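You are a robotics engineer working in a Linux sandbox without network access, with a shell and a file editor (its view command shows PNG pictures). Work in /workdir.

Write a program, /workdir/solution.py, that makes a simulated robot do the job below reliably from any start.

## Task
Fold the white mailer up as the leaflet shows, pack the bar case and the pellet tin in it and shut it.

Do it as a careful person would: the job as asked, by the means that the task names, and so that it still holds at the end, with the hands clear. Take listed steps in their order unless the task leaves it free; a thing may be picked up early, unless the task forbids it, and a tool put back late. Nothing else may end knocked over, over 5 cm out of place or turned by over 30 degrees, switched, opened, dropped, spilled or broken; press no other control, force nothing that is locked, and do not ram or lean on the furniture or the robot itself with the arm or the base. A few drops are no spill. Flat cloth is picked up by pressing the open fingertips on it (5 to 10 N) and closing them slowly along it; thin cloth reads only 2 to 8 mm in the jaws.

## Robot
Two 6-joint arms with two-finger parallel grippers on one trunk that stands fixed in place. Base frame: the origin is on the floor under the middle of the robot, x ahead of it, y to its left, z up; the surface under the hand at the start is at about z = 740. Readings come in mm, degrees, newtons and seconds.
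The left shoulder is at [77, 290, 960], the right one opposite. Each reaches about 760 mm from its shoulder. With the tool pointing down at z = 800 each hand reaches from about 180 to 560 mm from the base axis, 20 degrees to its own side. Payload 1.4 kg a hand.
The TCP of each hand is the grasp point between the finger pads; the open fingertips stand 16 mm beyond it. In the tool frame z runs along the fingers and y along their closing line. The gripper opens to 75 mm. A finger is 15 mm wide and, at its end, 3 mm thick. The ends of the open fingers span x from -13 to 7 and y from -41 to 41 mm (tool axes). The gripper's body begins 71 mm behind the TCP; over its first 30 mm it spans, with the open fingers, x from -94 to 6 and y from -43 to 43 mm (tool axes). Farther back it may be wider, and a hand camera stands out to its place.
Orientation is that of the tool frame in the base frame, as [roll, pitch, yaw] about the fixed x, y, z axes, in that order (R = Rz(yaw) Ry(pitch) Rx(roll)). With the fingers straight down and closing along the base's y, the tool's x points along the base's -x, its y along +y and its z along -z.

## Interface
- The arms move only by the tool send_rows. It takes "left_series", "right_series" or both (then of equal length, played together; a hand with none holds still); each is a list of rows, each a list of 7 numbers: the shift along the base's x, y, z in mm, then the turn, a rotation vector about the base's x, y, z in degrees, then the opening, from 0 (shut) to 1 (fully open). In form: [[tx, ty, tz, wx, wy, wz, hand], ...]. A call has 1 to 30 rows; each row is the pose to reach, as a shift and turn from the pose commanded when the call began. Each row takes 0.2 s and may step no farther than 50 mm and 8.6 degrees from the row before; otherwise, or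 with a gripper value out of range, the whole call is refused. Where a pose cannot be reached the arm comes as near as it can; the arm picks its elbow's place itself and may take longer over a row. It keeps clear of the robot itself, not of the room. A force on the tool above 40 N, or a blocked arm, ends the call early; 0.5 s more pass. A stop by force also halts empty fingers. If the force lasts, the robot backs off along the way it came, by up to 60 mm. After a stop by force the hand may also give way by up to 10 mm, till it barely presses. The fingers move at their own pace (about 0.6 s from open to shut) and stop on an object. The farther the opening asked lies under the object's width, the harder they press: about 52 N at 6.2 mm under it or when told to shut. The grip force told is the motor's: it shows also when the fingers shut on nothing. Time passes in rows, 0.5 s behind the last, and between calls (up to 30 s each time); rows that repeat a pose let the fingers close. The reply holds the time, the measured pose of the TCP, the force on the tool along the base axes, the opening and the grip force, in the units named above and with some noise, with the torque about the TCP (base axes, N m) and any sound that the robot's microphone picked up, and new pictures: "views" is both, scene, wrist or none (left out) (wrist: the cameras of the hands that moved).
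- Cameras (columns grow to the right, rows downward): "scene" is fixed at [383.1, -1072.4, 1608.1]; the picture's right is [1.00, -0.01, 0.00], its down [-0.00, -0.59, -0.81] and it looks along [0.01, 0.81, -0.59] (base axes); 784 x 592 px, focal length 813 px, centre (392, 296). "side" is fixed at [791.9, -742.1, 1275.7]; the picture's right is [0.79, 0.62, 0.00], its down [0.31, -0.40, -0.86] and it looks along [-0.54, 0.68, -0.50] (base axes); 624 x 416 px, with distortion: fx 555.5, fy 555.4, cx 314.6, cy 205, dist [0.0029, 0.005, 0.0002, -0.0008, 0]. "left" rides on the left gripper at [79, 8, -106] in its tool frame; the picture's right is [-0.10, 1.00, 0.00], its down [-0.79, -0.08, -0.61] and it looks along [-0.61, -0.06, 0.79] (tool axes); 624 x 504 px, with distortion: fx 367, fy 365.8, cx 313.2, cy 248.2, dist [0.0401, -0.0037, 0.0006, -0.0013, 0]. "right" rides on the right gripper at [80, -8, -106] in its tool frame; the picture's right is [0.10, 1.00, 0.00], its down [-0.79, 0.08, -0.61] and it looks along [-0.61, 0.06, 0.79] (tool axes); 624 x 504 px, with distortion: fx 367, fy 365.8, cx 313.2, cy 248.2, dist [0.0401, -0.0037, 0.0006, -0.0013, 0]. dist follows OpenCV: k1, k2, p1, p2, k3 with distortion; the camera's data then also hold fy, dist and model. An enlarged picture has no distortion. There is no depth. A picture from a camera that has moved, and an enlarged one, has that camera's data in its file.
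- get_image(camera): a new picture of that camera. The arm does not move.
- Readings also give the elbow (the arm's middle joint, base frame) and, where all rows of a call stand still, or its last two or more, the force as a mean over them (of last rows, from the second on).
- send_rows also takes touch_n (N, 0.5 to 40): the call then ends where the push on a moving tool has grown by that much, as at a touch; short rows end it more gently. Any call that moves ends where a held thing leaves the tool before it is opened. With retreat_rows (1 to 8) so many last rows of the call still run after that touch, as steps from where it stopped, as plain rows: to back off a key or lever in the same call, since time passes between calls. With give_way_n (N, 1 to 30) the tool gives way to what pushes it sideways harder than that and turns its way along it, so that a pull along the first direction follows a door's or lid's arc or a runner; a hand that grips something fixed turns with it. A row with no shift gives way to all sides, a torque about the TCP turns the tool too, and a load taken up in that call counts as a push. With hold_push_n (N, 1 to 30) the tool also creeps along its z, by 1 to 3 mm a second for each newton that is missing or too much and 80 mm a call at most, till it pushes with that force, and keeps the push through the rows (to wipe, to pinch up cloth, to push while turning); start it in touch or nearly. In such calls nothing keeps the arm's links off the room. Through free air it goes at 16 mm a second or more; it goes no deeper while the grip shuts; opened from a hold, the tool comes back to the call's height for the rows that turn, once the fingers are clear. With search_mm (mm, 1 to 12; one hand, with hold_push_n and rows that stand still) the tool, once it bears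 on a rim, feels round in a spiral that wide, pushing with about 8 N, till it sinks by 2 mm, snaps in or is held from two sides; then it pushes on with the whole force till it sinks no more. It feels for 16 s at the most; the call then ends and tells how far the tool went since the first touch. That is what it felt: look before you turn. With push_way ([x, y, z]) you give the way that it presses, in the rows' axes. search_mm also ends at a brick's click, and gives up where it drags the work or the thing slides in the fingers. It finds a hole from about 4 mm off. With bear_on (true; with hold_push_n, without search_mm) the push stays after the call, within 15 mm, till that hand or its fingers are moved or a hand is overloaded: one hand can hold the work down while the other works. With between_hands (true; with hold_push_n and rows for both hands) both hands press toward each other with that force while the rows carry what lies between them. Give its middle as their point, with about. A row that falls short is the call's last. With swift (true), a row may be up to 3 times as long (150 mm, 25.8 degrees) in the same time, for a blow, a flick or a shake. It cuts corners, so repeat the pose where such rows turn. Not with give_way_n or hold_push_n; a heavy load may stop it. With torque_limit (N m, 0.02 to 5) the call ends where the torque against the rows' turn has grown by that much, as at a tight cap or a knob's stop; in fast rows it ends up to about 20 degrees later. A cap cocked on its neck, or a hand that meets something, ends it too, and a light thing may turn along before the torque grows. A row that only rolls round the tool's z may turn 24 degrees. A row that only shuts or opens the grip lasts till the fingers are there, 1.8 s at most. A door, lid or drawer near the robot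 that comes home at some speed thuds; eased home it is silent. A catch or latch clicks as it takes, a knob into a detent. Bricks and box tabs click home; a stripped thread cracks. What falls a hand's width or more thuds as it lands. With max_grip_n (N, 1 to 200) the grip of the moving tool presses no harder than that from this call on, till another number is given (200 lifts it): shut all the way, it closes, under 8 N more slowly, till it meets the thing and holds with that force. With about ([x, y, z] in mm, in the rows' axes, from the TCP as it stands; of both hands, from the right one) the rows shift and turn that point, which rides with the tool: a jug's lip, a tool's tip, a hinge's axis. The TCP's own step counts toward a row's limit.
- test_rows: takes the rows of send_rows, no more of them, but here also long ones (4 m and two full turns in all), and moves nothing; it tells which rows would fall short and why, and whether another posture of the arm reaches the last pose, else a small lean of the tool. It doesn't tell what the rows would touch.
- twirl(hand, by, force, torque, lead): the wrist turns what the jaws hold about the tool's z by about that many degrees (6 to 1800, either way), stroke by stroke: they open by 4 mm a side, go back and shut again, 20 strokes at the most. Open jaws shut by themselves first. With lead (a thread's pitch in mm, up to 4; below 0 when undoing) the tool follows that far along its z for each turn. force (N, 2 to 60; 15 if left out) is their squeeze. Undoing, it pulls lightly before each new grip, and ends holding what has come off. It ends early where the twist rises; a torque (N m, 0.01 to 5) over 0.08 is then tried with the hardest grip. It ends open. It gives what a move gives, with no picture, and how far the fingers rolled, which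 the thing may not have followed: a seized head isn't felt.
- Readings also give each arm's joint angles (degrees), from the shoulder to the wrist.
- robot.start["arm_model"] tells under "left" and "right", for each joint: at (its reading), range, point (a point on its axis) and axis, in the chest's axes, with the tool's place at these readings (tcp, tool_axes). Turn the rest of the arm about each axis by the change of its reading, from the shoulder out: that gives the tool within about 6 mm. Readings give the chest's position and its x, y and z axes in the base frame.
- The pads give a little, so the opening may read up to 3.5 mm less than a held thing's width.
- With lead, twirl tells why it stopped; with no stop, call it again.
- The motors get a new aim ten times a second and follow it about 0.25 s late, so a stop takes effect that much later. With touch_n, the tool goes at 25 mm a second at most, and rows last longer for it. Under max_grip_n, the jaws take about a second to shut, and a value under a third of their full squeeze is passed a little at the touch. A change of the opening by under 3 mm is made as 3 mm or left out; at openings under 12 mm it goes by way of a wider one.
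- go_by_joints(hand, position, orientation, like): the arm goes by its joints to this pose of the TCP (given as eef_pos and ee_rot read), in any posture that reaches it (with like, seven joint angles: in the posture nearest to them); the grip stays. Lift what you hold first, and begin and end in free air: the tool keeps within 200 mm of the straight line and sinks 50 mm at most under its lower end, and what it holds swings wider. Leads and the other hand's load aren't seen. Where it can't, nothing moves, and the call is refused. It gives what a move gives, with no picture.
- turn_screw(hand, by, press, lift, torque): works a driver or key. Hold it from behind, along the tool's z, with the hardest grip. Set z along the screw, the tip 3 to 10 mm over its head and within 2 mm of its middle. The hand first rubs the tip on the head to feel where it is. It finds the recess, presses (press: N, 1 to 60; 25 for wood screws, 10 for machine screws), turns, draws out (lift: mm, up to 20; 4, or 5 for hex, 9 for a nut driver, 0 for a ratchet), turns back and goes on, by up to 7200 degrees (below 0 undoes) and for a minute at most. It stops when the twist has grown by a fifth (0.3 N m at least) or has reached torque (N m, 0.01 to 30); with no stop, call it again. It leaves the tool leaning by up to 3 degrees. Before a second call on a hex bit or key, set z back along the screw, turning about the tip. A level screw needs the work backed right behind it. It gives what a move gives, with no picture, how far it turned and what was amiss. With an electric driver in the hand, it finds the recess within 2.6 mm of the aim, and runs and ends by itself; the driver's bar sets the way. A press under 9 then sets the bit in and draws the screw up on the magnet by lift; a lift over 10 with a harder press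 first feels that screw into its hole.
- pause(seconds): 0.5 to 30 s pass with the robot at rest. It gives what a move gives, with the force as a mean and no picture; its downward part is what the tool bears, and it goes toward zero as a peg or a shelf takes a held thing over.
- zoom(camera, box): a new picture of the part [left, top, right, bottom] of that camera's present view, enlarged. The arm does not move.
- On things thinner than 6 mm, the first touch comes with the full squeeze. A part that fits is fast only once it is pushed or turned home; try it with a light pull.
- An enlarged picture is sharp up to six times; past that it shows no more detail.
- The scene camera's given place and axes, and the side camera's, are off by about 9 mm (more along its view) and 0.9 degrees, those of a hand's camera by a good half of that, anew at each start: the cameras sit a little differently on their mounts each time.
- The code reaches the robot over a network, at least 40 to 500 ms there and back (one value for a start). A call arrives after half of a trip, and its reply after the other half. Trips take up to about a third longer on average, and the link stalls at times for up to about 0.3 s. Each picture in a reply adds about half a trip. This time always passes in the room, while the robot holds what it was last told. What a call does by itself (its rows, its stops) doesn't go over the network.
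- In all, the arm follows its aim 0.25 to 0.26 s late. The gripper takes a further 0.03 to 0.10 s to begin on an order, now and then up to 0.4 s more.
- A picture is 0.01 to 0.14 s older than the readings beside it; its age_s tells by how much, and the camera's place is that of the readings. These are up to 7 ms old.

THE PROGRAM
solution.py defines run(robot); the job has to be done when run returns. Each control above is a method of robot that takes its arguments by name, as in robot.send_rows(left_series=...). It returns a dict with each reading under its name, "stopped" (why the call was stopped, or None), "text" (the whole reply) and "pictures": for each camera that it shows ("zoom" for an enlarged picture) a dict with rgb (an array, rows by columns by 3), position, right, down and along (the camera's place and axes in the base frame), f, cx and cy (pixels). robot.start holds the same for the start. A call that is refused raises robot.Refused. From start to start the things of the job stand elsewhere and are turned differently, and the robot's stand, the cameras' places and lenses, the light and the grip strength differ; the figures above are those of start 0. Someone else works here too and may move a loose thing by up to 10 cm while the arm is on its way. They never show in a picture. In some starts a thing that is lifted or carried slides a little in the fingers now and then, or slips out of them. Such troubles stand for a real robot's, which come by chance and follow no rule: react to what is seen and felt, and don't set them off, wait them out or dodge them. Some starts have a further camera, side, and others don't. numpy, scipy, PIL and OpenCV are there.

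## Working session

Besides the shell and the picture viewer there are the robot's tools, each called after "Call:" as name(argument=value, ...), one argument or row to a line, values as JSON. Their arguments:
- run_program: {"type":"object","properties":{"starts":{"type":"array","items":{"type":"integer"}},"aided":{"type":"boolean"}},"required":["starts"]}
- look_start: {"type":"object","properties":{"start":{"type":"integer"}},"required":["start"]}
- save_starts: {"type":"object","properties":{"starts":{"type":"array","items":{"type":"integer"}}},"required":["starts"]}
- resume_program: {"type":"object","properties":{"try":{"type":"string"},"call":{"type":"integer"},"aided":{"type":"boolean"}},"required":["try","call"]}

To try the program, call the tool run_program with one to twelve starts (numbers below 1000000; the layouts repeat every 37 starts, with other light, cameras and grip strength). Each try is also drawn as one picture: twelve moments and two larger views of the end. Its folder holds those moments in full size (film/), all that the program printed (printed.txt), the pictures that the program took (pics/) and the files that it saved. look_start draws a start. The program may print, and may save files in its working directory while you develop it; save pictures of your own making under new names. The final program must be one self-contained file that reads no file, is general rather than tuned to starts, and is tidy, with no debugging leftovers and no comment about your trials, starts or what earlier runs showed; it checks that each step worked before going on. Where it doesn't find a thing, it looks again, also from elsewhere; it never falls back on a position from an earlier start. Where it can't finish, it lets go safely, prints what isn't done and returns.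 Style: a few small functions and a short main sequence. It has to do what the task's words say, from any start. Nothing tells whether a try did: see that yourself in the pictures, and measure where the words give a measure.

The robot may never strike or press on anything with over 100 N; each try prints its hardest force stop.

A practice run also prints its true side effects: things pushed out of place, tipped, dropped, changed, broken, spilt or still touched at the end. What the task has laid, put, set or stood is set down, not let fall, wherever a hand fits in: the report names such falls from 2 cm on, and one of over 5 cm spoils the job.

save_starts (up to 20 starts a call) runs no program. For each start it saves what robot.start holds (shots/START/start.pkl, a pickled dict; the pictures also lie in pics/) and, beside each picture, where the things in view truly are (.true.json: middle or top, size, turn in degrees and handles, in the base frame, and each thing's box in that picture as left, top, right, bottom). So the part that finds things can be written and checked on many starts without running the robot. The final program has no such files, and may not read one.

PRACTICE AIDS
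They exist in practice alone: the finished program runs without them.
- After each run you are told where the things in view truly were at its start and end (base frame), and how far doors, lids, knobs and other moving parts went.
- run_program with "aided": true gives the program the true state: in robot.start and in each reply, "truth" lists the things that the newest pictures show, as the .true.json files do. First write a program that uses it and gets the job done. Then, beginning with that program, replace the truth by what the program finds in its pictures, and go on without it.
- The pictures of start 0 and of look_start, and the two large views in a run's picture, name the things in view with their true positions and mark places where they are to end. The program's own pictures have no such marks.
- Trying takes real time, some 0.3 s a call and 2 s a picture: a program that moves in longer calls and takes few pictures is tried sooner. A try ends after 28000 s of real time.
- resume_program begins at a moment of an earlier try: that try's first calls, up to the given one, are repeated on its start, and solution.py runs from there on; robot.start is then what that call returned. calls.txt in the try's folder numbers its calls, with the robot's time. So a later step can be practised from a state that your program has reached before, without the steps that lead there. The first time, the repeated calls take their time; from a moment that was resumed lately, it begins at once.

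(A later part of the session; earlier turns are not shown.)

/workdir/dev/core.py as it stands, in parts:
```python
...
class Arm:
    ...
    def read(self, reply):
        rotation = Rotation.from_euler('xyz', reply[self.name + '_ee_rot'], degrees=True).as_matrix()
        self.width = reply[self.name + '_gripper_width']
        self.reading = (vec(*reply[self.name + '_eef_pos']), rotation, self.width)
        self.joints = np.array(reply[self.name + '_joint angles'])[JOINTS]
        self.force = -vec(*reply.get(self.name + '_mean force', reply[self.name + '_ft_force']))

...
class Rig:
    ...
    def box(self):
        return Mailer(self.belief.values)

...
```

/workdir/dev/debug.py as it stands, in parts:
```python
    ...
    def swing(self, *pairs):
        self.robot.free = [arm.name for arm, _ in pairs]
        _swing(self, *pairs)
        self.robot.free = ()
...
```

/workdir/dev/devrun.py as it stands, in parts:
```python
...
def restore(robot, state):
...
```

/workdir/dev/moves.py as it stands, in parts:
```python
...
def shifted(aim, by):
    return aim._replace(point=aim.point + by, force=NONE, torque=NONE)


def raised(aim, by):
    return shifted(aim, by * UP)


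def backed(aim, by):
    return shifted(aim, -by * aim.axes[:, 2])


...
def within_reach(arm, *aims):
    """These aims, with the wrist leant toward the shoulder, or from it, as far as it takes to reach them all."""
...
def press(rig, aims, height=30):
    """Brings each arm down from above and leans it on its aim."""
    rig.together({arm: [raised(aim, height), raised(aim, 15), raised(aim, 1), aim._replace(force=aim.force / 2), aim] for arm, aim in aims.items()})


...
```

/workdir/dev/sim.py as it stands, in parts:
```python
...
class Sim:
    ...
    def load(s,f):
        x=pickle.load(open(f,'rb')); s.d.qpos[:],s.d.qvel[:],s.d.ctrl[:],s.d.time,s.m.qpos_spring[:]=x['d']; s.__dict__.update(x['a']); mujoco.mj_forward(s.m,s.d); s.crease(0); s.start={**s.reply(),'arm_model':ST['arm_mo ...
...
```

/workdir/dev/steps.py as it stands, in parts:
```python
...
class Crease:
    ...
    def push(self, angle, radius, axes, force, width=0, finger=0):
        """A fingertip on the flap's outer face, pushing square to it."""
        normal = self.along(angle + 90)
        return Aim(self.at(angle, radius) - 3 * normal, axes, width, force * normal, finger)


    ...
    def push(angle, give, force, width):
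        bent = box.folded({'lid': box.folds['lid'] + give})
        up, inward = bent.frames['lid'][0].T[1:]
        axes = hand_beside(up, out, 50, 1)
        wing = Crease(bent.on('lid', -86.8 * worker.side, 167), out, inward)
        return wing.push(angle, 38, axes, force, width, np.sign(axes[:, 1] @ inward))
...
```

```bash
cd /workdir/dev; cat moves.py; cat steps.py
```

```text
# ---------------------------------------------------------------- moves

def shifted(aim, by):
    return aim._replace(point=aim.point + by, force=NONE, torque=NONE)


def raised(aim, by):
    return shifted(aim, by * UP)


def backed(aim, by):
    return shifted(aim, -by * aim.axes[:, 2])


def level(v):
    return unit(vec(v[0], v[1], 0))


def within_reach(arm, *aims):
    """These aims, with the wrist leant toward the shoulder, or from it, as far as it takes to reach them all."""
    axis = np.cross(UP, arm.pivots[0] - aims[0].point)
    for tilt in sorted(range(-20, 46, 5), key=abs):
        leant = [aim._replace(axes=turn(axis, tilt) @ aim.axes) for aim in aims]
        if all(map(arm.reaches, leant)):
            return leant
    return aims


def press(rig, aims, height=30):
    """Brings each arm down from above and leans it on its aim."""
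    rig.together({arm: [raised(aim, height), raised(aim, 15), raised(aim, 1), aim._replace(force=aim.force / 2), aim] for arm, aim in aims.items()})


def lift_off(rig, *arms, by=40):
    rig.together({arm: [raised(arm.aim, 2), raised(arm.aim, by)] for arm in arms})


def draw_off(rig, *arms, by=70):
    """Takes the hands up from the work and apart."""
    rig.together({arm: [raised(arm.aim, 2), raised(arm.aim, by), *within_reach(arm, shifted(arm.aim, vec(0, 60 * arm.side, by + 20)))] for arm in arms}, step=45)


def watch_aim(rig, arm):
    """High up on the arm's own side of the mailer, with the camera looking across it."""
    box = rig.box
    x, y, _ = np.mean([box.on(name, *np.mean(panel[3], 0)) for name, panel in PANELS.items()], 0)
    own = vec(0, arm.side, 0)
    return within_reach(arm, Aim(vec(np.clip(x, 300, 430), y + 150 * arm.side, TABLE + 255), tool(own, own, 8), 75))[0]


def look(rig, arm):
    view = View(rig.robot.get_image(camera=arm.name)['pictures'][arm.name], arm)
    rig.belief.begin(view)
    return view


def fit(belief, views, guess, folds, doubt):
    """The belief that these views lead to from this guess, and its merit."""
    belief = deepcopy(belief)
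    if doubt:
        belief.forget(belief.BOX, guess, np.r_[doubt, doubt, doubt / 4, np.where(guess[3:], 3, 0.5)])
    belief.forget(folds, guess[folds], 10)
    rough = deepcopy(belief)
    rough.update(views, guess, (20, 12, 8, 5))
    belief.update(views, scan_folds(views, rough.values[belief.BOX], folds), (8, 6, 4, 3, 3))
    return belief, merit(views, belief.values)


def track(rig, views, expected, doubt, turns=0):
    """Fits the belief to these views, if they show the mailer. It may have slid by doubt and turned by turns, and the
    creases named in expected may have been folded, most likely to these angles."""
    folds, guesses = [3 + HINGES.index(name) for name in expected], np.tile(rig.belief.values[Belief.BOX], (1 + bool(expected), 1))
    guesses[0, folds] = list(expected.values())
    if turns:
        guesses[:, :3] = max((match_mailer(view, guesses[0], np.arange(-turns, turns + 1, 2), 60 + 3 * doubt) for view in views), key=lambda m: m[0])[1]
    fits = [fit(rig.belief, views, guess, folds, doubt) for guess in guesses]
    status(rig, f'merits {[round(f[1]) for f in fits]}', len(fits) > 1)
    belief = max(fits, key=lambda fitted: fitted[1])[0]
    for view in views:
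        belief.place_camera(view)
    sought, met = support(views, belief.values).sum(1)
    shown = met > max(50, 0.6 * sought)
    status(rig, f'met {met:.0f}/{sought:.0f}', not shown)
    if shown:
        rig.belief = belief
    for view in views:
        rig.belief.place_camera(view)
    return shown


def survey(rig, expected={}, doubt=10):
    """Looks at the mailer from both sides."""
    rig.swing(*[(arm, watch_aim(rig, arm)) for arm in rig.arms])
    views = [look(rig, arm) for arm in rig.arms]
    if not (track(rig, views, expected, doubt) or track(rig, views, expected, 40, 90)):
        raise Failed('the mailer was lost from sight')
    return rig.box


def find_blank(rig):
    """Finds the blank, and learns where the hands truly are by looking at it in several postures."""
    scene, flat = View(rig.robot.start['pictures']['scene']), np.r_[400, np.zeros(18)]
    rig.belief.forget(rig.belief.PLACE, match_mailer(scene, flat, np.arange(0, 360, 4), 300)[1], (60, 60, 10))
    for camera, tilt, height in (90, 8, 255), (130, 35, 130), (180, 0, 130), (180, 52, 70):
        x, y, _ = rig.box.at(0, 50)
        rig.swing(*[(arm, *within_reach(arm, Aim(vec(np.clip(x - 30, 300, 420), y + (100 + height / 5) * arm.side, TABLE + height),
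                                                 tool(heading(camera * arm.side), vec(0, arm.side, 0), tilt), 75))) for arm in rig.arms])
        for arm in rig.arms:
            track(rig, [look(rig, arm)], {}, 0, 14)
    survey(rig, doubt=0)
    status(rig, 'calibrated')


def rest_aim(arm):
    return Aim(vec(340, 330 * arm.side, 930), tool(heading(180), vec(0, arm.side, 0), 10), 75)


def find_item(rig, arm, item, place):
    """Looks for the item with the hand's camera: at place, where it was last seen, and then all over the arm's side."""
    spots = [(x, y * arm.side) for y in (330, 150, 480) for x in (400, 580, 280)]
    for x, y, *_ in [place] * (place is not None) + spots:
        home = arm.pivots[0] - (x, y, arm.pivots[0][2])
        rig.swing((arm, Aim(vec(x, y, TABLE + 185) + max(70, np.linalg.norm(home) - 400) * unit(home), tool(home), 75)))
        found = match_item(look(rig, arm), item, (x, y), 170, rig.box)
        if found is not None:
            return found
    raise Failed(f'the {item.name} was not found')


def plan_grasp(arm, item, place):
    """A grasp across the item that the arm can reach, if possible with a slight lean toward the camera, or None."""
    home = level(arm.pivots[0] - place)
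    cameras = [heading(place[2] + a) for a in (range(0, 360, 15) if item is TIN else (0, 180))]
    for tilt in 15, 5, 25, -5, -15, 30, -30:
        for camera in sorted(cameras, key=lambda c: -c @ home):
            aim = Aim(vec(place[0], place[1], TABLE + 2 + abs(tilt) / 8), tool(camera, camera, tilt), 75)
            if arm.reaches(aim) and arm.reaches(backed(aim, 80)):
                return aim


def draw_near(rig, arm, item, place):
    """Hooks a finger over the far edge of the item and draws it toward the shoulder."""
    home = level(arm.pivots[0] - place)
    edge = vec(place[0], place[1], TABLE + 3) - home * (20 + max(item.solid @ turn(UP, place[2]).T @ -home))
    aim = Aim(edge, tool(home, home, 44), 0)
    rig.swing((arm, raised(aim, 50)))
    rig.move(arm, aim, aim._replace(point=edge + 150 * home, force=2 * home - 2 * UP), step=15)
    lift_off(rig, arm, by=60)
    return place + 130 * home


def pick_up(rig, arm, item, place):
    """Grips the item where it lies."""
    for _ in range(6):
        place = find_item(rig, arm, item, place)
        aim = plan_grasp(arm, item, place)
        if aim is None:
            place = draw_near(rig, arm, item, place)
            continue
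        rig.swing((arm, backed(aim, 80)))
        closer = match_item(look(rig, arm), item, place, 15, rig.box)
        status(rig, f'{item.name} {place.round()} {closer}')
        if closer is None or abs((closer[2] - place[2] + 90) % 180 - 90) > 8:
            continue
        aim = shifted(aim, (closer - place) * (1, 1, 0))
        rig.move(arm, backed(aim, 30), backed(aim, 8), aim)
        rig.move(arm, aim._replace(width=0), hold=4, max_grip_n=25)
        if abs(arm.width - item.width + 1) < 5:
            return
        rig.move(arm, aim, raised(aim, 60))
    raise Failed(f'the {item.name} could not be picked up')


def set_down(rig, arm, aim, width=75):
    rig.move(arm, raised(aim, 6), aim._replace(force=-2 * UP), step=15)
    rig.move(arm, aim._replace(width=width), hold=2, max_grip_n=200)


def park(rig, arm, item):
    """Moves the item, just above the table, out to where it is not in the way of the folding."""
    scene = View(rig.robot.get_image(camera='scene')['pictures']['scene'])
    pick_up(rig, arm, item, match_item(scene, item, (430, 300 * arm.side), 330, rig.box))
    grasp, spot = arm.aim, vec(380, 480 * arm.side, arm.aim.point[2])
    here, there = (np.degrees(np.arctan2(*(p - arm.pivots[0])[1::-1])) for p in (grasp.point, spot))
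    aim = grasp._replace(point=spot, axes=turn(UP, there - here) @ grasp.axes)
    rig.move(arm, raised(grasp, 13), step=7)
    rig.move(arm, raised(aim, 13), step=25)
    set_down(rig, arm, aim)
    lift_off(rig, arm, by=70)
    rig.swing((arm, watch_aim(rig, arm)))
    rig.parked[item.name] = spot


def pinch_path(arm, places, own, other):
    """Aims for a fingertip that pushes into one corner of the blank, toward the other hand, as it goes through these places."""
    for side in 1, -1:
        path = []
        for before, box in zip(places[:1] + places, places):
            inward, way = unit(box.at(*other) - box.at(*own)), box.at(*own) - before.at(*own)
            force = 1.5 * way / (np.linalg.norm(way) + 2) + inward - 2.5 * UP
            path += within_reach(arm, Aim(box.at(*own) + 8 * inward, tool(side * arm.side * np.cross(inward, UP)), 0, force))
            if inward[1] * arm.side > -0.55 or not arm.reaches(path[-1]):
                break
        else:
            return path


def plan_slide(rig, goal):
    """The two hands' paths that take the blank as far as they can toward this x, y and yaw, and where it then lies."""
    start, folds = rig.belief.values[:3], rig.belief.values[3:]
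    for share in 1, 0.7, 0.4:
        places = [Mailer(np.r_[start + s * (goal - start), folds]) for s in np.linspace(0, share, 7)]
        for corners in sorted(CORNERS, key=lambda pair: -min(box.at(*corner)[0] for corner in pair for box in places)):
            corners = sorted(corners, key=lambda corner: -rig.box.at(*corner)[1])
            paths = {arm: pinch_path(arm, places, *corners[::arm.side]) for arm in rig.arms}
            if all(paths.values()):
                return paths, start + share * (goal - start)
    raise Failed('the blank lies out of reach')


def slide_blank(rig, goal):
    """Pinches the blank between the two hands, by two inner corners, and slides it."""
    paths, end = plan_slide(rig, goal)
    across = unit(paths[rig.left][0].point - paths[rig.right][0].point)
    outside = {arm: path[0]._replace(point=path[0].point + 21 * arm.side * across, force=-2.5 * UP) for arm, path in paths.items()}
    rig.swing(*[(arm, raised(aim, 50)) for arm, aim in outside.items()])
    press(rig, outside)
    rig.together({arm: path[:1] for arm, path in paths.items()}, step=12)
    status(rig, 'pinched')
    rig.together({arm: [*path[1:], path[-1]._replace(force=-UP)] for arm, path in paths.items()}, step=20)
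    rig.belief.values[:3] = end
    status(rig, 'carried')
    draw_off(rig, *rig.arms)


def line_up(rig):
    """Turns the blank till its lid points to the left or the right, and brings it before the robot."""
    yaw = 180 * round(rig.box.yaw / 180)
    goal = vec(np.clip(rig.box.centre[0] - 15, 340, 410), -40 * cos(yaw), yaw)
    for _ in range(5):
        if (abs(rig.belief.values[:3] - goal) < (30, 45, 7)).all():
            return
        slide_blank(rig, goal)
        survey(rig)
        status(rig, 'slid')
    raise Failed('the blank could not be lined up')


# ---------------------------------------------------------------- folding

class Crease:
    """A crease through point; out is the way that its flap lies before folding, toward the way that it folds."""

    def __init__(self, point, out, toward=UP):
        self.point, self.out, self.toward = point, out, toward
        self.axis = np.cross(out, toward)

    def along(self, angle):
        return cos(angle) * self.out + sin(angle) * self.toward

    def at(self, angle, radius):
        return self.point + radius * self.along(angle)

    def angle_of(self, point):
        return (np.degrees(np.arctan2((point - self.point) @ self.toward, (point - self.point) @ self.out)) + 90) % 360 - 90

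    def hand(self, angle):
        """Tool axes with the fingers along the flap at this angle, pointing at the crease, and the camera toward the robot."""
        x, z = -np.sign(self.axis[0]) * self.axis, -self.along(angle)
        return np.column_stack([x, np.cross(z, x), z])

    @property
    def outer_finger(self):
        return 1 if self.hand(90)[:, 1] @ self.out > 0 else -1

    def push(self, angle, radius, axes, force, width=0, finger=0):
        """A fingertip on the flap's outer face, pushing square to it."""
        normal = self.along(angle + 90)
        return Aim(self.at(angle, radius) - 3 * normal, axes, width, force * normal, finger)


def hands_for(rig, crease):
    """The hand on the flap's side, which works it, and the other one, which holds."""
    return rig.arms if crease.out[1] > 0 else rig.arms[::-1]


def carry_edge(rig, arm, crease, length, thrust, lift, top):
    """Nothing fits under a flat flap: a finger, set down by its edge, pushes against it and takes it up by friction."""
    height = arm.tip(arm.aim.finger)[2] - crease.point[2]
    edge = lambda angle, force: arm.aim._replace(point=crease.at(angle, length) + height * UP, force=force)
    rig.move(arm, edge(0, -crease.out - 3 * UP), edge(0, -thrust * crease.out - 3 * UP), step=10)
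    status(rig, 'pushed')
    arc = lambda a: edge(a, -thrust * crease.along(a) + lift * min(1, a / 15) * crease.along(a + 90))
    rig.move(arm, *map(arc, np.linspace(0, top, 7)[1:]), step=12)
    status(rig, 'carried')
    rig.move(arm, edge(top, NONE), shifted(edge(top, NONE), 20 * crease.along(top)), step=20)


def sweep_over(rig, arm, crease, radius, most):
    """Pushes a wall over as far as it goes, the harder the more it lags, so that it springs back to nearly upright."""
    push = lambda a, force: crease.push(a, radius, crease.hand(np.interp(a, (50, 110, 150), (32, 44, 52))), force)
    angle, force = 10, 4
    while force < 12 and angle < 140:
        goal = min(angle + 26, 155)
        rig.move(arm, *[push(a, force) for a in np.linspace(angle, goal, 4)[1:]], step=12)
        angle = crease.angle_of(arm.tip())
        force += max(-1, (goal - angle - 3) / 4)
    status(rig, f'swept {angle:.0f} {force:.1f}')
    rig.move(arm, push(148, 12), push(153, most), step=12)
    rig.robot.pause(seconds=25)
    status(rig, 'held')
    rig.move(arm, *[push(a, max(0, a - 90) / 20) for a in np.linspace(angle, 60, 5)], step=20)


def crack_lid(rig):
    box = rig.box
    lid = Crease(box.at(0, 115, HALF_CARD), box.y)
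    worker, holder = hands_for(rig, lid)
    aims = {worker: Aim(box.at(0, 286), lid.hand(73), 75, -3 * UP, lid.outer_finger), holder: Aim(box.at(0, 20, 3), lid.hand(115), 0, -20 * UP)}
    rig.swing(*[(arm, raised(aim, 50)) for arm, aim in aims.items()])
    press(rig, aims)
    carry_edge(rig, worker, lid, 160, 9, 1.4, 52)
    lift_off(rig, holder, by=60)
    status(rig, 'gap')


def fold_front(rig):
    box = rig.box
    front = Crease(box.at(35 * np.sign(box.x[0]), -54, HALF_CARD), -box.y)
    worker, holder = hands_for(rig, front)
< truncated lines 333-354 >
... = hands_for(rig, back)
    lid = Crease(box.at(0, 115, HALF_CARD), box.y)
    hold, before = Aim(box.at(0, -19, 3), back.hand(106), 0, -20 * UP), Aim(lid.at(2, 180), lid.hand(32))
    rig.swing((worker, raised(before, 70)), (holder, raised(hold, 90)))
    press(rig, {holder: hold, worker: before})
    rig.move(worker, *[lid.push(a, r, before.axes, a / 70) for a, r in ((4, 140), (25, 130), (50, 120), (72, 110))], step=25)
    status(rig, 'lid up')
    rig.move(worker, *[lid.push(a, r, before.axes, 1.5) for a, r in ((72, 60), (70, 25))], back.push(10, 58, before.axes, 2), step=20)
    status(rig, 'under')
    sweep_over(rig, worker, back, 52, 27)
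    rig.together({worker: [shifted(worker.aim, 60 * box.y - 25 * UP), Aim(box.at(0, 290, 15), before.axes)], holder: [raised(hold, 2), raised(hold, 110)]})
    rig.move(worker, raised(worker.aim, 150), step=45)
    status(rig, 'back free')
    survey(rig, {'back wall': 76, 'lid': -15, 'right back ear': -9, 'left back ear': -9})
    status(rig, 'seen')


def carry_box(rig, arm, goal):
    """Takes the box by its front wall and slides it to this x, y and yaw."""
    start, folds = rig.belief.values[:3], rig.belief.values[3:]
    goal = goal + (0, 0, 360 * round((start[2] - goal[2]) / 360))
    camera = min(-1, 1, key=lambda way: way * (rig.box.x + Mailer(np.r_[goal, folds]).x) @ vec(1, -arm.side, 0))
    places = [Mailer(np.r_[start + s * (goal - start), folds]) for s in np.linspace(0, 1, 5)]
    path = [Aim(box.on('front wall', 0, -82), tool(camera * box.x, camera * box.x, 20), 0) for box in places]
    grip = within_reach(arm, path[0]._replace(width=50), raised(path[0], 80))[0]
    path = [aim._replace(axes=turn(UP, box.yaw - start[2]) @ grip.axes) for aim, box in zip(path, places)]
    above = within_reach(arm, shifted(grip, 30 * rig.box.y + 215 * UP))[0]
    rig.swing(*[(each, above if each is arm else rest_aim(each)) for each in rig.arms])
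    rig.move(arm, raised(grip, 80), raised(grip, 20), grip, step=40)
    rig.move(arm, path[0], hold=4, max_grip_n=20)
    status(rig, 'gripped')
    rig.move(arm, *[raised(aim, 3) for aim in path], path[-1], step=20)
    rig.belief.values[:3] = goal
    status(rig, 'carried')
    rig.move(arm, path[-1]._replace(width=50), hold=1, max_grip_n=200)
    lift_off(rig, arm, by=110)


def face_box(rig):
    """Turns the box till its front is toward the robot."""
    carry_box(rig, rig.left if rig.box.y[1] > 0 else rig.right, vec(360, 0, -90))
    survey(rig)
    status(rig, 'seen')


def outward(box, arm):
    return -arm.side * box.x


def hold_base(rig, arm, force):
    out = outward(rig.box, arm)
    return Aim(rig.box.at(0, 0, 3) + 35 * out, turn(rig.box.x, 18) @ tool(out, out, 30), 0, -force * UP)


def ear_path(box, arm, wall):
    """The fingertips' way round an ear's crease, low down. The springy wall gives way, first inward and then outward."""
    out, path = outward(box, arm), []
    for angle, force in (-60, 0), (-5, 1.5), (25, 2), (50, 2), (75, 2), (100, 2), (125, 2), (150, 3):
        bent = box.folded({wall: min(90, box.folds[wall] + np.interp(angle, (-50, -5, 50, 150), (0, 6, 4, -10)))})
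        ear = Crease(bent.on(wall, -95 * arm.side, 63 * PANELS[wall][2][1]), out, bent.frames[wall][0][:, 2])
        path.append(ear.push(angle, 39, tool(-out - 0.2 * box.y, out, 40), force))
    return path


def fold_ears(rig, worker, holder):
    """Pushes the two ears on the worker's side round, far into the box."""
    box, hold = rig.box, hold_base(rig, holder, 12)
    out, paths = outward(box, worker), [ear_path(box, worker, wall) for wall in ('front wall', 'back wall')]
    clear = lambda aim: shifted(aim, (170 - (aim.point - box.centre) @ out) * out + 5 * UP)
    rig.swing((holder, raised(hold, 110)), (worker, raised(clear(paths[0][0]), 50)))
    press(rig, {holder: hold})
    for path in paths:
        rig.move(worker, clear(path[0]), path[0])
        rig.move(worker, *path, step=12)
        status(rig, 'ear')
        rig.move(worker, *[shifted(aim, NONE) for aim in path[-2:2:-1]], clear(path[3]))
    draw_off(rig, holder, worker, by=100)
    status(rig, 'ears free')
    survey(rig, {f'{worker.name} {wall} ear': 75 for wall in ('front', 'back')})
    status(rig, 'seen')


def right_back_wall(rig, arm):
    """Nudges the back wall upright, by the lid's wing, so that its ear goes under the side wall's top."""
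    box, out = rig.box, outward(rig.box, arm)
    behind = lambda angle, beside: Aim(box.folded({'back wall': angle}).on('lid', -beside * arm.side, 165, -4), tool(-out, out, 55))
    rig.swing((arm, behind(60, 260)))
    rig.move(arm, behind(60, 100), *[behind(a, 100)._replace(force=-box.y) for a in (72, 84, 96)], step=40)
    status(rig, 'righted')
    rig.move(arm, behind(86, 100), behind(76, 110), step=10)
    rig.move(arm, behind(70, 260), step=45)


def fold_side(rig, worker, holder):
    """Raises a side wall, rolls it over the ears and pinches it till its tabs are in."""
    box = rig.box
    out = outward(box, worker)
    foot, top = (Crease(box.at(-98.2 * worker.side, y, HALF_CARD + z), out) for y, z in ((-15, 0), (-5, 61)))
    inner = -foot.outer_finger
    lean = lambda angle, back: turn(-box.x, -back) @ foot.hand(angle)
    hold = Aim(box.folded({'front wall': 88}).on('front wall', 40 * worker.side, -85), tool(-out, -out, 25), 0)
    before = Aim(foot.at(2, 150), foot.hand(35))
    lift = lambda angles: [foot.push(a, 105, lean(35 + a / 4, a / 5), 1.4, 0, inner) for a in angles]
    rig.swing((holder, raised(hold._replace(width=50), 80)), (worker, raised(before, 50)))
    rig.together({holder: [raised(hold._replace(width=50), z) for z in (20, 0)], worker: [raised(before, z) for z in (20, 0)]})
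    rig.move(holder, hold, hold=4, max_grip_n=30)
    rig.move(holder, raised(hold, 28), step=10)
    rig.move(worker, before._replace(point=foot.at(2, 105)), step=20)
    rig.move(holder, hold, hold._replace(force=-12 * UP), step=10)
    status(rig, 'under')
    rig.move(worker, *lift((15, 30, 45, 20)), raised(before._replace(point=foot.at(8, 170)), 0), step=30)
    right_back_wall(rig, worker)
    rig.swing((worker, raised(before, 20)))
    rig.move(worker, raised(before, 4), before._replace(point=foot.at(5, 105)))
    status(rig, 'under')
    rig.move(worker, *lift((15, 30, 50, 70, 88)), step=20)
    status(rig, 'up')
    rig.move(worker, *[top.push(a, r, lean(h, 20), f, w, inner) for a, r, f, h, w in (
        (95, 32, 2, 60, 10), (110, 28, 4, 65, 20), (135, 26, 5, 75, 40), (160, 26, 5, 85, 65), (180, 28, 5, 90, 75))], step=15)
    status(rig, 'over')
    rig.move(worker, *[top.push(a, r, lean(90, 20), 3.5, w, inner) for a, r, w in ((195, 36, 75), (210, 42, 75), (225, 44, 66))], step=10)
    status(rig, 'down')
    pinch = Aim(top.point - 5 * out - 39 * UP, lean(90, 20), 0, -2 * UP)
    rig.move(worker, pinch._replace(width=45), pinch._replace(width=25), hold=1)
    rig.move(worker, pinch, hold=5, max_grip_n=200)
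    status(rig, 'pinched')
    rig.move(worker, pinch, hold=2, max_grip_n=14)
    rig.move(worker, pinch._replace(force=-28 * UP), hold=2, step=20)
    status(rig, 'dragged')
    rig.move(worker, *[shifted(pinch, -10 * UP)._replace(width=w) for w in (0, 50)], hold=1)
    status(rig, 'opened')
    draw_off(rig, worker, by=100)
    rig.move(holder, hold, hold._replace(width=30), hold=1, max_grip_n=200)
    draw_off(rig, holder, by=100)
    status(rig, 'side free')
    survey(rig, {f'{worker.name} {part}': 90 for part in ('outer wall', 'wall top', 'inner wall', 'front ear', 'back ear')} | {'front wall': 85, 'back wall': 85})
    status(rig, 'seen')


# ---------------------------------------------------------------- packing and shutting

def fetch(rig, arm, item, camera, x, y):
    """Brings the item from where it is parked to above this place in the box; gives the aim that sets it down there."""
    rig.swing(*[(each, rest_aim(each)) for each in rig.arms])
    pick_up(rig, arm, item, rig.parked[item.name])
    grasp, box = arm.aim, rig.box
    axes = turn(UP, np.degrees(np.arctan2(*camera[1::-1]) - np.arctan2(*grasp.axes[1::-1, 0]))) @ grasp.axes
    aim = Aim(box.at(x, y, grasp.point[2] - TABLE + 3), axes, 0)
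    beside = shifted(aim, 200 * outward(box, arm))
    rig.move(arm, raised(grasp, 13), step=7)
    rig.swing((arm, raised(beside, 12)))
    rig.move(arm, raised(beside, 78), raised(aim, 78))
    status(rig, 'fetched')
    return aim


def pack_case(rig):
    """Lays the case in the box and shoves it up to the back wall, by opening the fingers between it and the front wall."""
    box, arm = rig.box, rig.left
    aim = fetch(rig, arm, CASE, outward(box, arm), 0, 9)
    set_down(rig, arm, aim, 54)
    status(rig, 'laid')
    shove = Aim(box.at(0, -30, 8), tool(-box.x, -box.x, 15))
    rig.move(arm, raised(arm.aim, 28), raised(shove, 70), raised(shove, 25), shove, step=20)
    status(rig, 'before')
    rig.move(arm, shifted(shove, 14 * box.y)._replace(width=43), hold=1, step=5)
    status(rig, 'shoved')
    rig.move(arm, shifted(shove, 8 * box.y)._replace(width=20))
    draw_off(rig, arm, by=110)
    survey(rig)
    status(rig, 'seen')


def pack_tin(rig):
    """Lowers the tin along the front wall, and slides it up to the case, so that it leaves room for the tuck flap."""
    box, arm = rig.box, rig.right
    aim = fetch(rig, arm, TIN, -box.y, 0, -16)
    front, back = shifted(aim, -12 * box.y), shifted(aim, 2 * box.y)
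    rig.move(arm, raised(aim, 24), raised(front, 24), raised(front, 8), raised(back, 3), step=12)
    status(rig, 'in')
    set_down(rig, arm, back, 66)
    status(rig, 'laid')
    draw_off(rig, arm, by=110)
    survey(rig)
    status(rig, 'seen')


def hand_beside(up, out, lean, camera):
    """Tool axes in the plane of a panel, leant from up toward out, with the camera inward (1) or outward (-1)."""
    x, z = camera * (sin(lean) * up - cos(lean) * out), -cos(lean) * up - sin(lean) * out
    return np.column_stack([x, np.cross(z, x), z])


def hold_floor(rig, arm):
    """Presses the packed box down, beside the tin."""
    box, out = rig.box, outward(rig.box, arm)
    return Aim(box.at(0, -9, 3) + 45 * out, turn(box.x, 20) @ tool(out, out, 25), 0, -18 * UP)


def fold_tuck(rig, worker, holder):
    """Grips the tuck flap from the side and rolls it over, while the lid is bent back to keep the hand within its range."""
    box, out, hold = rig.box, outward(rig.box, worker), hold_floor(rig, holder)

    def grip(angle, lid):
        bent = box.folded({'lid': lid + 90 - box.folds['back wall']})
        tuck = Crease(bent.on('lid', -35 * worker.side, 219.5), *bent.frames['lid'][0].T[1:])
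        return Aim(tuck.at(angle, 25), hand_beside(tuck.along(angle), out, 68, -1))
    path = [grip(angle, -15 - 0.3 * angle) for angle in np.linspace(box.folds['tuck flap'], 108, 7)]
    first, last = path[0]._replace(point=box.on('tuck flap', -35 * worker.side, 245), width=65), path[-2]._replace(width=40)
    beside, first = within_reach(worker, shifted(first, 75 * out), first)
    rig.swing((holder, raised(hold, 130)), (worker, beside))
    press(rig, {holder: hold})
    rig.move(worker, first, path[0]._replace(width=30), step=20)
    rig.move(worker, path[0], hold=3, max_grip_n=30)
    status(rig, 'gripped')
    rig.move(worker, *path, hold=2, step=15)
    status(rig, 'rolled')
    rig.move(worker, path[-2], last, shifted(last, 75 * out), step=20, max_grip_n=200)
    status(rig, 'let go')
    draw_off(rig, holder, worker, by=90)
    survey(rig, {'tuck flap': 55, 'lid': -20})
    status(rig, 'seen')


def fold_wing(rig, worker, holder):
    """Pushes a wing round with one finger, while the other stays behind the lid, and pinches it against the lid."""
    box, out, hold = rig.box, outward(rig.box, worker), hold_floor(rig, holder)

    def push(angle, give, force, width):
        bent = box.folded({'lid': box.folds['lid'] + give})
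        up, inward = bent.frames['lid'][0].T[1:]
        axes = hand_beside(up, out, 50, 1)
        wing = Crease(bent.on('lid', -86.8 * worker.side, 167), out, inward)
        return wing.push(angle, 38, axes, force, width, np.sign(axes[:, 1] @ inward))
    path = [push(*stage) for stage in ((-35, 0, 0, 0), (0, 6, 1, 0), (25, 15, 2, 10), (50, 15, 2.5, 35), (75, 8, 3, 55), (100, 0, 3, 60), (125, -4, 3, 50), (150, -4, 2, 30))]
    rig.swing((holder, raised(hold, 130)), (worker, backed(path[0], 50)))
    press(rig, {holder: hold})
    for a in path[:3], path[3:5], path[5:]:
        rig.move(worker, *a, step=12)
        status(rig, 'wing')
    pinch = push(176, -4, 0, 0)
    rig.move(worker, pinch, hold=4, max_grip_n=20)
    rig.robot.pause(seconds=6)
    status(rig, 'pinched')
    rig.move(worker, push(150, -4, 0, 35), push(120, -4, 0, 65), push(90, -4, 0, 75), backed(push(80, -4, 0, 75), 50), step=25, max_grip_n=200)
    status(rig, 'let go')
    draw_off(rig, holder, by=110)
    survey(rig, {f'{worker.name} lid wing': 90, 'lid': -18})
    status(rig, 'seen')


def shut_lid(rig, arm, pinch=118):
    """Draws the lid down by the tuck flap till the other finger lands on the lid, pinches the flap in behind the front wall,
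    and presses the lid home."""
    box, out = rig.box.folded({'back wall': 90}), outward(rig.box, arm)
    hand = lambda pitch: turn(box.x, pitch) @ tool(out, out, 20)
    front = -np.sign(hand(0)[:, 1] @ box.y)
    on_tuck = lambda angle, fold: box.folded({'lid': angle, 'tuck flap': fold}).on('tuck flap', 0, 262, -3)
    on_lid = lambda angle, radius: box.folded({'lid': angle}).on('lid', 0, 115 + radius, -3)
    first = Aim(rig.box.on('tuck flap', 0, 262, -4), hand(0), 75, NONE, front)
    above, first = within_reach(arm, raised(first, 35), first)
    rig.swing(*[(each, above if each is arm else rest_aim(each)) for each in rig.arms])
    rig.move(arm, first, *[within_reach(arm, Aim(on_tuck(angle, fold), hand(pitch), 75, -down * UP, front))[0]
                           for angle, fold, pitch, down in ((-5, 66, 0, 1), (10, 76, 0, 2), (25, 82, -5, 2.5), (40, 82, -12, 2.5)) if angle > box.folds['lid']], step=12)
    status(rig, 'down')
    for angle, fold, back, down in (46, 95, 1, 4), (49, 108, 2, 4.5), (52, pinch, 2.5, 4.5), (58, pinch, 2.5, 4.5), (66, pinch - 4, 2.5, 5):
        radius = np.clip(np.linalg.norm(np.cross(arm.tip(-front) - on_lid(angle, 0), box.x)), 40, 70 if angle > 46 else 48)
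        _, y, z = box.axes.T @ (on_lid(angle, radius) - on_tuck(angle, fold))
        rig.move(arm, Aim(on_lid(angle, radius), hand(np.degrees(np.arctan2(z, y))), min(75, np.hypot(y, z) - 3), back * box.y - down * UP, -front), step=8, hold=1)
        status(rig, f'tuck {angle} {radius:.0f} {(box.axes.T @ (arm.tip(front) - box.centre)).round()}')
    for angle, down in (72, 7), (84, 11), (92, 20):
        rig.move(arm, Aim(on_lid(angle, radius), hand(0), 75, -down * UP, -front), step=10)
        status(rig, 'home')
    rig.robot.pause(seconds=10)
    draw_off(rig, arm)
    survey(rig, {'lid': 90, 'tuck flap': 90})
    status(rig, 'seen')
```

```bash
cd /workdir/dev; cat debug.py devrun.py mk.py rt.py seq.txt vt.py lg.py
```

```text
# ---------------------------------------------------------------- development only
TRUTH, SEEN, LAST = {}, [None], {}
_note = Rig.note


def say(*words):
    if globals().get('QUIET'):
        print(*words, file=open('status.txt', 'a'))
    else:
        print(*words)


def _take(reply):
    for x in reply.get('truth') or []:
        TRUTH[x['name'].replace('white mailer ', '')] = x


def note(self, reply):
    _take(reply)
    for line in reply['text'].split('\n'):
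        if any(word in line for word in ('sound', 'click', 'thud', 'heard')):
            say('  ~', line[:150])
    return _note(self, reply)


Rig.note = note
if 'Sim' in globals():
    _swing = Rig.swing

    def swing(self, *pairs):
        self.robot.free = [arm.name for arm, _ in pairs]
        _swing(self, *pairs)
        self.robot.free = ()
    Rig.swing = swing
_short = lambda n: ''.join(w[0] for w in n.split()).upper() if ' ' in n else n
_f = lambda v: ','.join(f'{x:.0f}' for x in v)


def status(rig, tag, show=True):
    if not show:
        return
    box = rig.box
    out = [f'{tag}:']
    if not np.array_equal(rig.belief.values[:19].round(), SEEN[0]):
        SEEN[0] = rig.belief.values[:19].round()
        out += [f'box {_f(rig.belief.values[:3])}'] + [f'{_short(k)}{v:.0f}' for k, v in box.folds.items() if abs(v) > 2.5] + ['|']
    if 'white mailer' in TRUTH:
        m = TRUTH['white mailer']
        now = {'at': f"{_f(m['centre'][:2])},{m['yaw']:.0f}", 'tilt': f"{m['tilt']:.0f}", **{_short(k): f"{v['now']:.0f}" for k, v in TRUTH.items() if 'now' in v}}
        R = turn(UP, m['yaw'])
        for k in 'bar case', 'pellet tin':
            if k in TRUTH and np.linalg.norm(d := R.T @ (vec(*TRUTH[k]['centre']) - m['centre'])) < 130:
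                now['@' + k[0]] = _f(d) + f",{(TRUTH[k]['yaw'] - m['yaw'] + 90) % 180 - 90:.0f}" * (k == 'bar case') + f" t{TRUTH[k]['tilt']:.0f}" * (TRUTH[k].get('tilt', 0) > 3)
        out += [k + v for k, v in now.items() if v != LAST.get(k, '0') and (k == 'at' or k[0] == '@' or abs(float(v) - float(LAST.get(k, 0))) > 0.5 + ('W' not in k[1:])) and not LAST.update({k: v})]
    for a in rig.arms:
        tip = box.axes.T @ (a.tip(a.aim.finger) - box.centre)
        if abs(np.r_[tip, a.width] - LAST.get(a.name, 0)).max() > 1.5 and np.linalg.norm(tip) < 290:
            LAST[a.name] = np.r_[tip, a.width]
            out += [f"| {a.name[0].upper()} {_f(tip)} e {_f(box.axes.T @ (a.tip(a.aim.finger) - a.aim.point))} F {_f(box.axes.T @ a.force)}" + f" w{a.width:.0f}" * (0.5 < a.width < 74)]
    say(*out, *(rig.robot.report() if 'Sim' in globals() else ()))
    if 'Sim' in globals():
        rig.robot.snap(tag)


# ---------------------------------------------------------------- development only: checkpoints
import base64, pickle, traceback, zlib


def dump(rig):
    arms = [{k: tuple(v) if k == 'aim' else v for k, v in a.__dict__.items()} for a in rig.arms]
    return pickle.dumps(dict(belief=rig.belief.__dict__, parked=rig.parked, arms=arms))


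def restore(robot, state):
    state, rig = pickle.loads(state), Rig.__new__(Rig)
    rig.robot, rig.belief, rig.parked, rig.clicks = robot, Belief(), state['parked'], 0
    rig.belief.__dict__.update(state['belief'])
    rig.arms = rig.left, rig.right = Arm.__new__(Arm), Arm.__new__(Arm)
    for a, d in zip(rig.arms, state['arms']):
        a.__dict__.update(d)
        a.aim = Aim(*a.aim)
    return rig


class LogRobot:
    def __init__(s, r, n):
        s._r, s.start, s.Refused, s.n, s.states = r, r.start, r.Refused, n, {}
        s.log = [('start', {}, s._strip(r.start), n)]

    def _strip(s, r):
        r = dict(r)
        if 'pictures' in r:
            r['pictures'] = {c: {k: v for k, v in p.items() if k != 'rgb'} for c, p in r['pictures'].items()}
        return r

    def __getattr__(s, n):
        f = getattr(s._r, n)

        def call(**k):
            r = f(**k)
            s.n += 1
            s.log.append((n, k, s._strip(r), s.n))
            _take(r)
            return r
        return call


SURVEYS, _track = [], track


def track(rig, views, *args):
    if not SURVEYS or SURVEYS[-1]['n'] != rig.robot.n:
        SURVEYS.append(dict(n=rig.robot.n, state=dump(rig), args=args, truth={k: v['now'] for k, v in TRUTH.items() if 'now' in v},
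                            views=[(v.arm.name, {**v.lens, 'rgb': cv2.imencode('.png', v.lens['rgb'])[1]}) for v in views]))
    return _track(rig, views, *args)


def run(robot):
    robot = LogRobot(robot, CALL)
    rig = restore(robot, zlib.decompress(base64.b64decode(STATE))) if STATE else Rig(robot)
    try:
        for step in STEPS:
            eval(step)
            robot.states[robot.n] = dump(rig)
            say(f'== {robot.n} {step}')
    except Failed as e:
        print('FAILED', step, e)
    except Exception:
        print(traceback.format_exc()[-600:])
    finally:
        pickle.dump((robot.log, robot.states, SURVEYS), open('log.pkl', 'wb'))
"""mk.py [try call] 'step; step' -> solution.py (development build)"""
import sys,pickle,base64,zlib,os,py_compile
os.chdir('/workdir/dev'); a=sys.argv[1:]
src=''.join(open(f).read() for f in('core.py','model.py','see.py','moves.py','steps.py','debug.py','devrun.py','x.py')); state,call='',0
if len(a)==3:
    call=int(a[1]); state=base64.b64encode(zlib.compress(pickle.load(open(f'../runs/{a[0]}/log.pkl','rb'))[1][call])).decode()
steps=[x.strip() for x in a[-1].split(';')]; steps=[x.replace(',R',',rig.right').replace(',L',',rig.left') if '(' in x else x+'(rig)' for x in steps]
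open('../solution.py','w').write(src+f'\nSTATE, CALL, STEPS, QUIET = {state!r}, {call}, {steps!r}, {not call}\n'); py_compile.compile('../solution.py',doraise=True)
"""rt.py <in state|x,y,yaw[,hinge=..]> <out state> 'steps' [view] : replica run"""
import sys,time
from sim import *
from sim import HINGES as SH
import sim
exec(''.join(open(f).read() for f in('core.py','model.py','see.py','moves.py','steps.py','debug.py','x.py')))
exec(open('devrun.py').read().split('class LogRobot')[0])
a=sys.argv
if ',' in a[1]:
    b,h=eval(f'(lambda *a,**k:(a,k))({a[1]})'); s=Sim(box=b,case=(380,480,100),tin=(380,-480),edge=min(b[0]-130,270),err=0.05,seed=1); s.set_hinges(**h); rig=Rig(s); rig.belief.values[:3]=b
    rig.belief.spread*=.01; rig.parked={CASE.name:vec(380,480,0),TIN.name:vec(380,-480,0)}
    for k,v in h.items(): rig.belief.values[3+HINGES.index(k.replace('_',' '))]=v
    rig.swing(*[(x,watch_aim(rig,x)) for x in rig.arms])
else:
    s=Sim(edge=230,err=0.05,seed=1); s.load(f'/tmp/{a[1]}.sim'); rig=restore(s,open(f'/tmp/{a[1]}.rig','rb').read())
s.views=eval(a[4]) if len(a)>4 else [((-520,0,200),(0,0,60))]; L,R=rig.arms
try:
    for x in a[3].split(';'): eval(x.strip() if '(' in x else x.strip()+'(rig)')
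except Failed as e: print('FAILED',e)
finally:
    s.snap('end'); s.film(4,n=16); s.save(f'/tmp/{a[2]}.sim'); open(f'/tmp/{a[2]}.rig','wb').write(dump(rig))
crack_lid; fold_front; fold_back; face_box; fold_ears(rig,R,L); fold_ears(rig,L,R); fold_side(rig,R,L); fold_side(rig,L,R); pack_case; pack_tin; fold_tuck(rig,R,L); fold_wing(rig,R,L); fold_wing(rig,L,R); shut_lid(rig,R)
"""vt.py try[:call] ... : replays the recorded surveys; overlay of the last in /tmp/m.png"""
import sys,time,glob
exec(''.join(open(f).read() for f in('core.py','model.py','see.py','moves.py','steps.py','debug.py','devrun.py')))
def overlay(views,values,reach=2):
    ims=[]
    for v in views:
        im=cv2.resize(v.lens['rgb'][...,::-1],None,fx=2,fy=2,interpolation=cv2.INTER_CUBIC); _,_,px,n=v.edges(Mailer(values)); ok=v.nearest_edges(px,n,reach)[1]
        for p,o in zip(px,ok): cv2.circle(im,tuple(np.int32(np.round((p*2+.5)*8))),10,(0,200,0) if o else (0,0,255),-1,cv2.LINE_AA,3)
        c=np.clip(np.int32(np.median(px,0)*2) if len(px) else (624,400),(450,260),(1248-450,1008-260)); ims.append(im[c[1]-260:c[1]+260,c[0]-450:c[0]+450])
    return cv2.resize(np.hstack(ims),None,fx=.8,fy=.8,interpolation=cv2.INTER_AREA)
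def load(S):
    rig=restore(None,S['state']); views=[View({**p,'rgb':cv2.imdecode(p['rgb'],1)},getattr(rig,h)) for h,p in S['views']]
    for v in views: rig.belief.place_camera(v)
    return rig,views
if __name__=='__main__':
  status=lambda r,t,s=True:print('  ',t,end=' ') if s else None
  for arg in sys.argv[1:]:
    name,_,call=arg.partition(':')
    for f in sorted(glob.glob(f'../runs/{name}*/log.pkl')):
      L=pickle.load(open(f,'rb'))
      for S in (L[2] if len(L)>2 else []):
        if call and S['n']!=int(call) or len(S['views'])<2: continue
        rig,views=load(S); t=time.time(); ex=S['args'][0]; ok=_track(rig,views,*S['args'])
        if not ok: ok=2*_track(rig,views,ex,40,90)
        so,me=support(views,rig.belief.values).sum(1); F=rig.box.folds
        print(f[8:-8],S['n'],int(ok),f'{me:.0f}/{so:.0f}',_f(rig.belief.values[:3]),*[f'{_short(k)}{F[k]:.0f}/{v:.0f}' for k,v in S['truth'].items() if abs(F[k]-v)>3 or k in ex],f'{time.time()-t:.1f}s')
        cv2.imwrite('/tmp/m.png',overlay(views,rig.belief.values))
"""lg.py try from to : readings of a try"""
import pickle,sys,numpy as np
L=pickle.load(open(f'/workdir/runs/{sys.argv[1]}/log.pkl','rb'))[0]
for n,k,r,c in L:
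    if int(sys.argv[2])<=c<=int(sys.argv[3]) and n=='send_rows':
        print(c,*[f"{h[0]} {np.round(r[h+'_eef_pos'])} w{r[h+'_gripper_width']} g{r[h+'_grip_force']} F{np.round(r[h+'_ft_force'])}" for h in('left','right') if h+'_series' in k],{a:b for a,b in k.items() if 'series' not in a} or '')
```

View /workdir/start0/pics/000_scene.png

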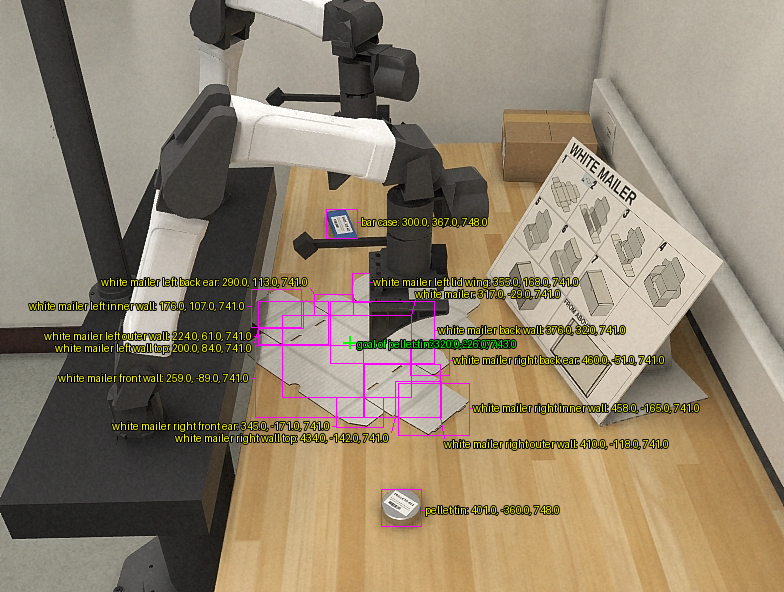

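```bash
cd /workdir/dev; export OMP_NUM_THREADS=1; ls /tmp/*.sim; cat > /tmp/t.py <<'E'
import sys
sys.path.insert(0,'/workdir/dev')
from sim import *
exec(''.join(open(f).read() for f in('core.py','model.py','see.py','moves.py','steps.py','debug.py','x.py')))
exec(open('devrun.py').read().split('class LogRobot')[0])
for st in 'A2','B2':
    s=Sim(edge=230,err=0.05,seed=1); s.load(f'/tmp/{st}.sim'); rig=restore(s,open(f'/tmp/{st}.rig','rb').read())
    print(rig.belief.values[:3], {k:round(v) for k,v in rig.box.folds.items()})
E
python3 /tmp/t.py; python3 rt.py A2 A3 'fold_wing(rig,R,L)'
```

```text
/tmp/A.sim
/tmp/A2.sim
/tmp/B.sim
/tmp/B2.sim
/tmp/case.sim
/tmp/ears.sim
/tmp/ears1.sim
/tmp/ears76.sim
/tmp/ears88.sim
/tmp/ears90.sim
/tmp/faced.sim
/tmp/shut.sim
/tmp/side.sim
/tmp/side1.sim
/tmp/side2.sim
/tmp/wings.sim
/tmp/x.sim
/tmp/xx.sim
[360.68643068   1.89221752 -88.6825293 ] {'front wall': 81, 'back wall': 85, 'lid': -24, 'tuck flap': 54, 'right front ear': 80, 'right back ear': 81, 'right lid wing': -1, 'right outer wall': 86, 'right wall top': 96, 'right inner wall': 91, 'left front ear': 80, 'left back ear': 81, 'left lid wing': 0, 'left outer wall': 87, 'left wall top': 95, 'left inner wall': 91}
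[361.55443055   3.97810771 270.84228158] {'front wall': 82, 'back wall': 85, 'lid': -23, 'tuck flap': 55, 'right front ear': 79, 'right back ear': 81, 'right lid wing': 0, 'right outer wall': 87, 'right wall top': 96, 'right inner wall': 91, 'left front ear': 80, 'left back ear': 81, 'left lid wing': 0, 'left outer wall': 87, 'left wall top': 96, 'left inner wall': 91}
FAILED the right hand cannot reach [ 485. -150.  865.]
```

```bash
cd /workdir/dev; export OMP_NUM_THREADS=1; python3 - <<'E'
s=open('steps.py').read()
s=s.replace("""        return wing.push(angle, 38, axes, force, width, np.sign(axes[:, 1] @ inward))
""","""        return within_reach(worker, wing.push(angle, 38, axes, force, width, np.sign(axes[:, 1] @ inward)))[0]
""")
s=s.replace("""    rig.swing((holder, raised(hold, 130)), (worker, backed(path[0], 50)))
    press(rig, {holder: hold})
    for a in""","""    rig.swing((holder, raised(hold, 130)), (worker, within_reach(worker, shifted(path[0], 45 * out))[0]))
    press(rig, {holder: hold})
    for a in""")
open('steps.py','w').write(s)
E
python3 rt.py A2 A3 'fold_wing(rig,R,L); fold_wing(rig,L,R); shut_lid(rig,R)' | cut -c1-260
```

```text
wing: box 361,2,-89 FW81 BW85 lid-24 TF54 RFE80 RBE81 ROW86 RWT96 RIW91 LFE80 LBE81 LOW87 LWT95 LIW91 | at360,2,-89 FW84 BW90 lid-6 TF55 RFE90 RBE90 ROW90 RWT90 RIW90 RLW6 LFE90 LBE90 LOW90 LWT90 LIW90 @b-1,31,10,0 @p3,-17,10 | L -46,-10,5 e -1,-1,2 F 1,1,-25 
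wing: lid5 RLW7 @b-0,30,10,0 | R 96,49,127 e -3,5,3 F -2,2,-0 w55
wing: lid-11 RLW5 | R 56,76,116 e 1,7,-2 F -1,4,-1 w30
pinched: at359,1,-89 lid-20 RLW1 @b-1,31,10,0 @p2,-16,10 | R 49,85,109 e 0,3,-0 F -1,5,-1 right finger 2 x right lid wing
FAILED the right hand cannot reach [ 437. -131.  893.]
```

```bash
cd /workdir/dev; export OMP_NUM_THREADS=1; python3 rt.py A2 A3 's.__setattr__("every",0.8); fold_wing(rig,R,L)' '[((40,-330,330),(80,-60,100))]' | cut -c1-260
```

```text
wing: box 361,2,-89 FW81 BW85 lid-24 TF54 RFE80 RBE81 ROW86 RWT96 RIW91 LFE80 LBE81 LOW87 LWT95 LIW91 | at360,2,-89 FW84 BW90 lid-6 TF55 RFE90 RBE90 ROW90 RWT90 RIW90 RLW6 LFE90 LBE90 LOW90 LWT90 LIW90 @b-1,31,10,0 @p3,-17,10 | L -46,-10,5 e -1,-1,2 F 1,1,-25 
wing: lid5 RLW7 @b-0,30,10,0 | R 96,49,127 e -3,5,3 F -2,2,-0 w55
wing: lid-11 RLW5 | R 56,76,116 e 1,7,-2 F -1,4,-1 w30
pinched: at359,1,-89 lid-20 RLW1 @b-1,31,10,0 @p2,-16,10 | R 49,85,109 e 0,3,-0 F -1,5,-1 right finger 2 x right lid wing
FAILED the right hand cannot reach [ 437. -131.  893.]
```

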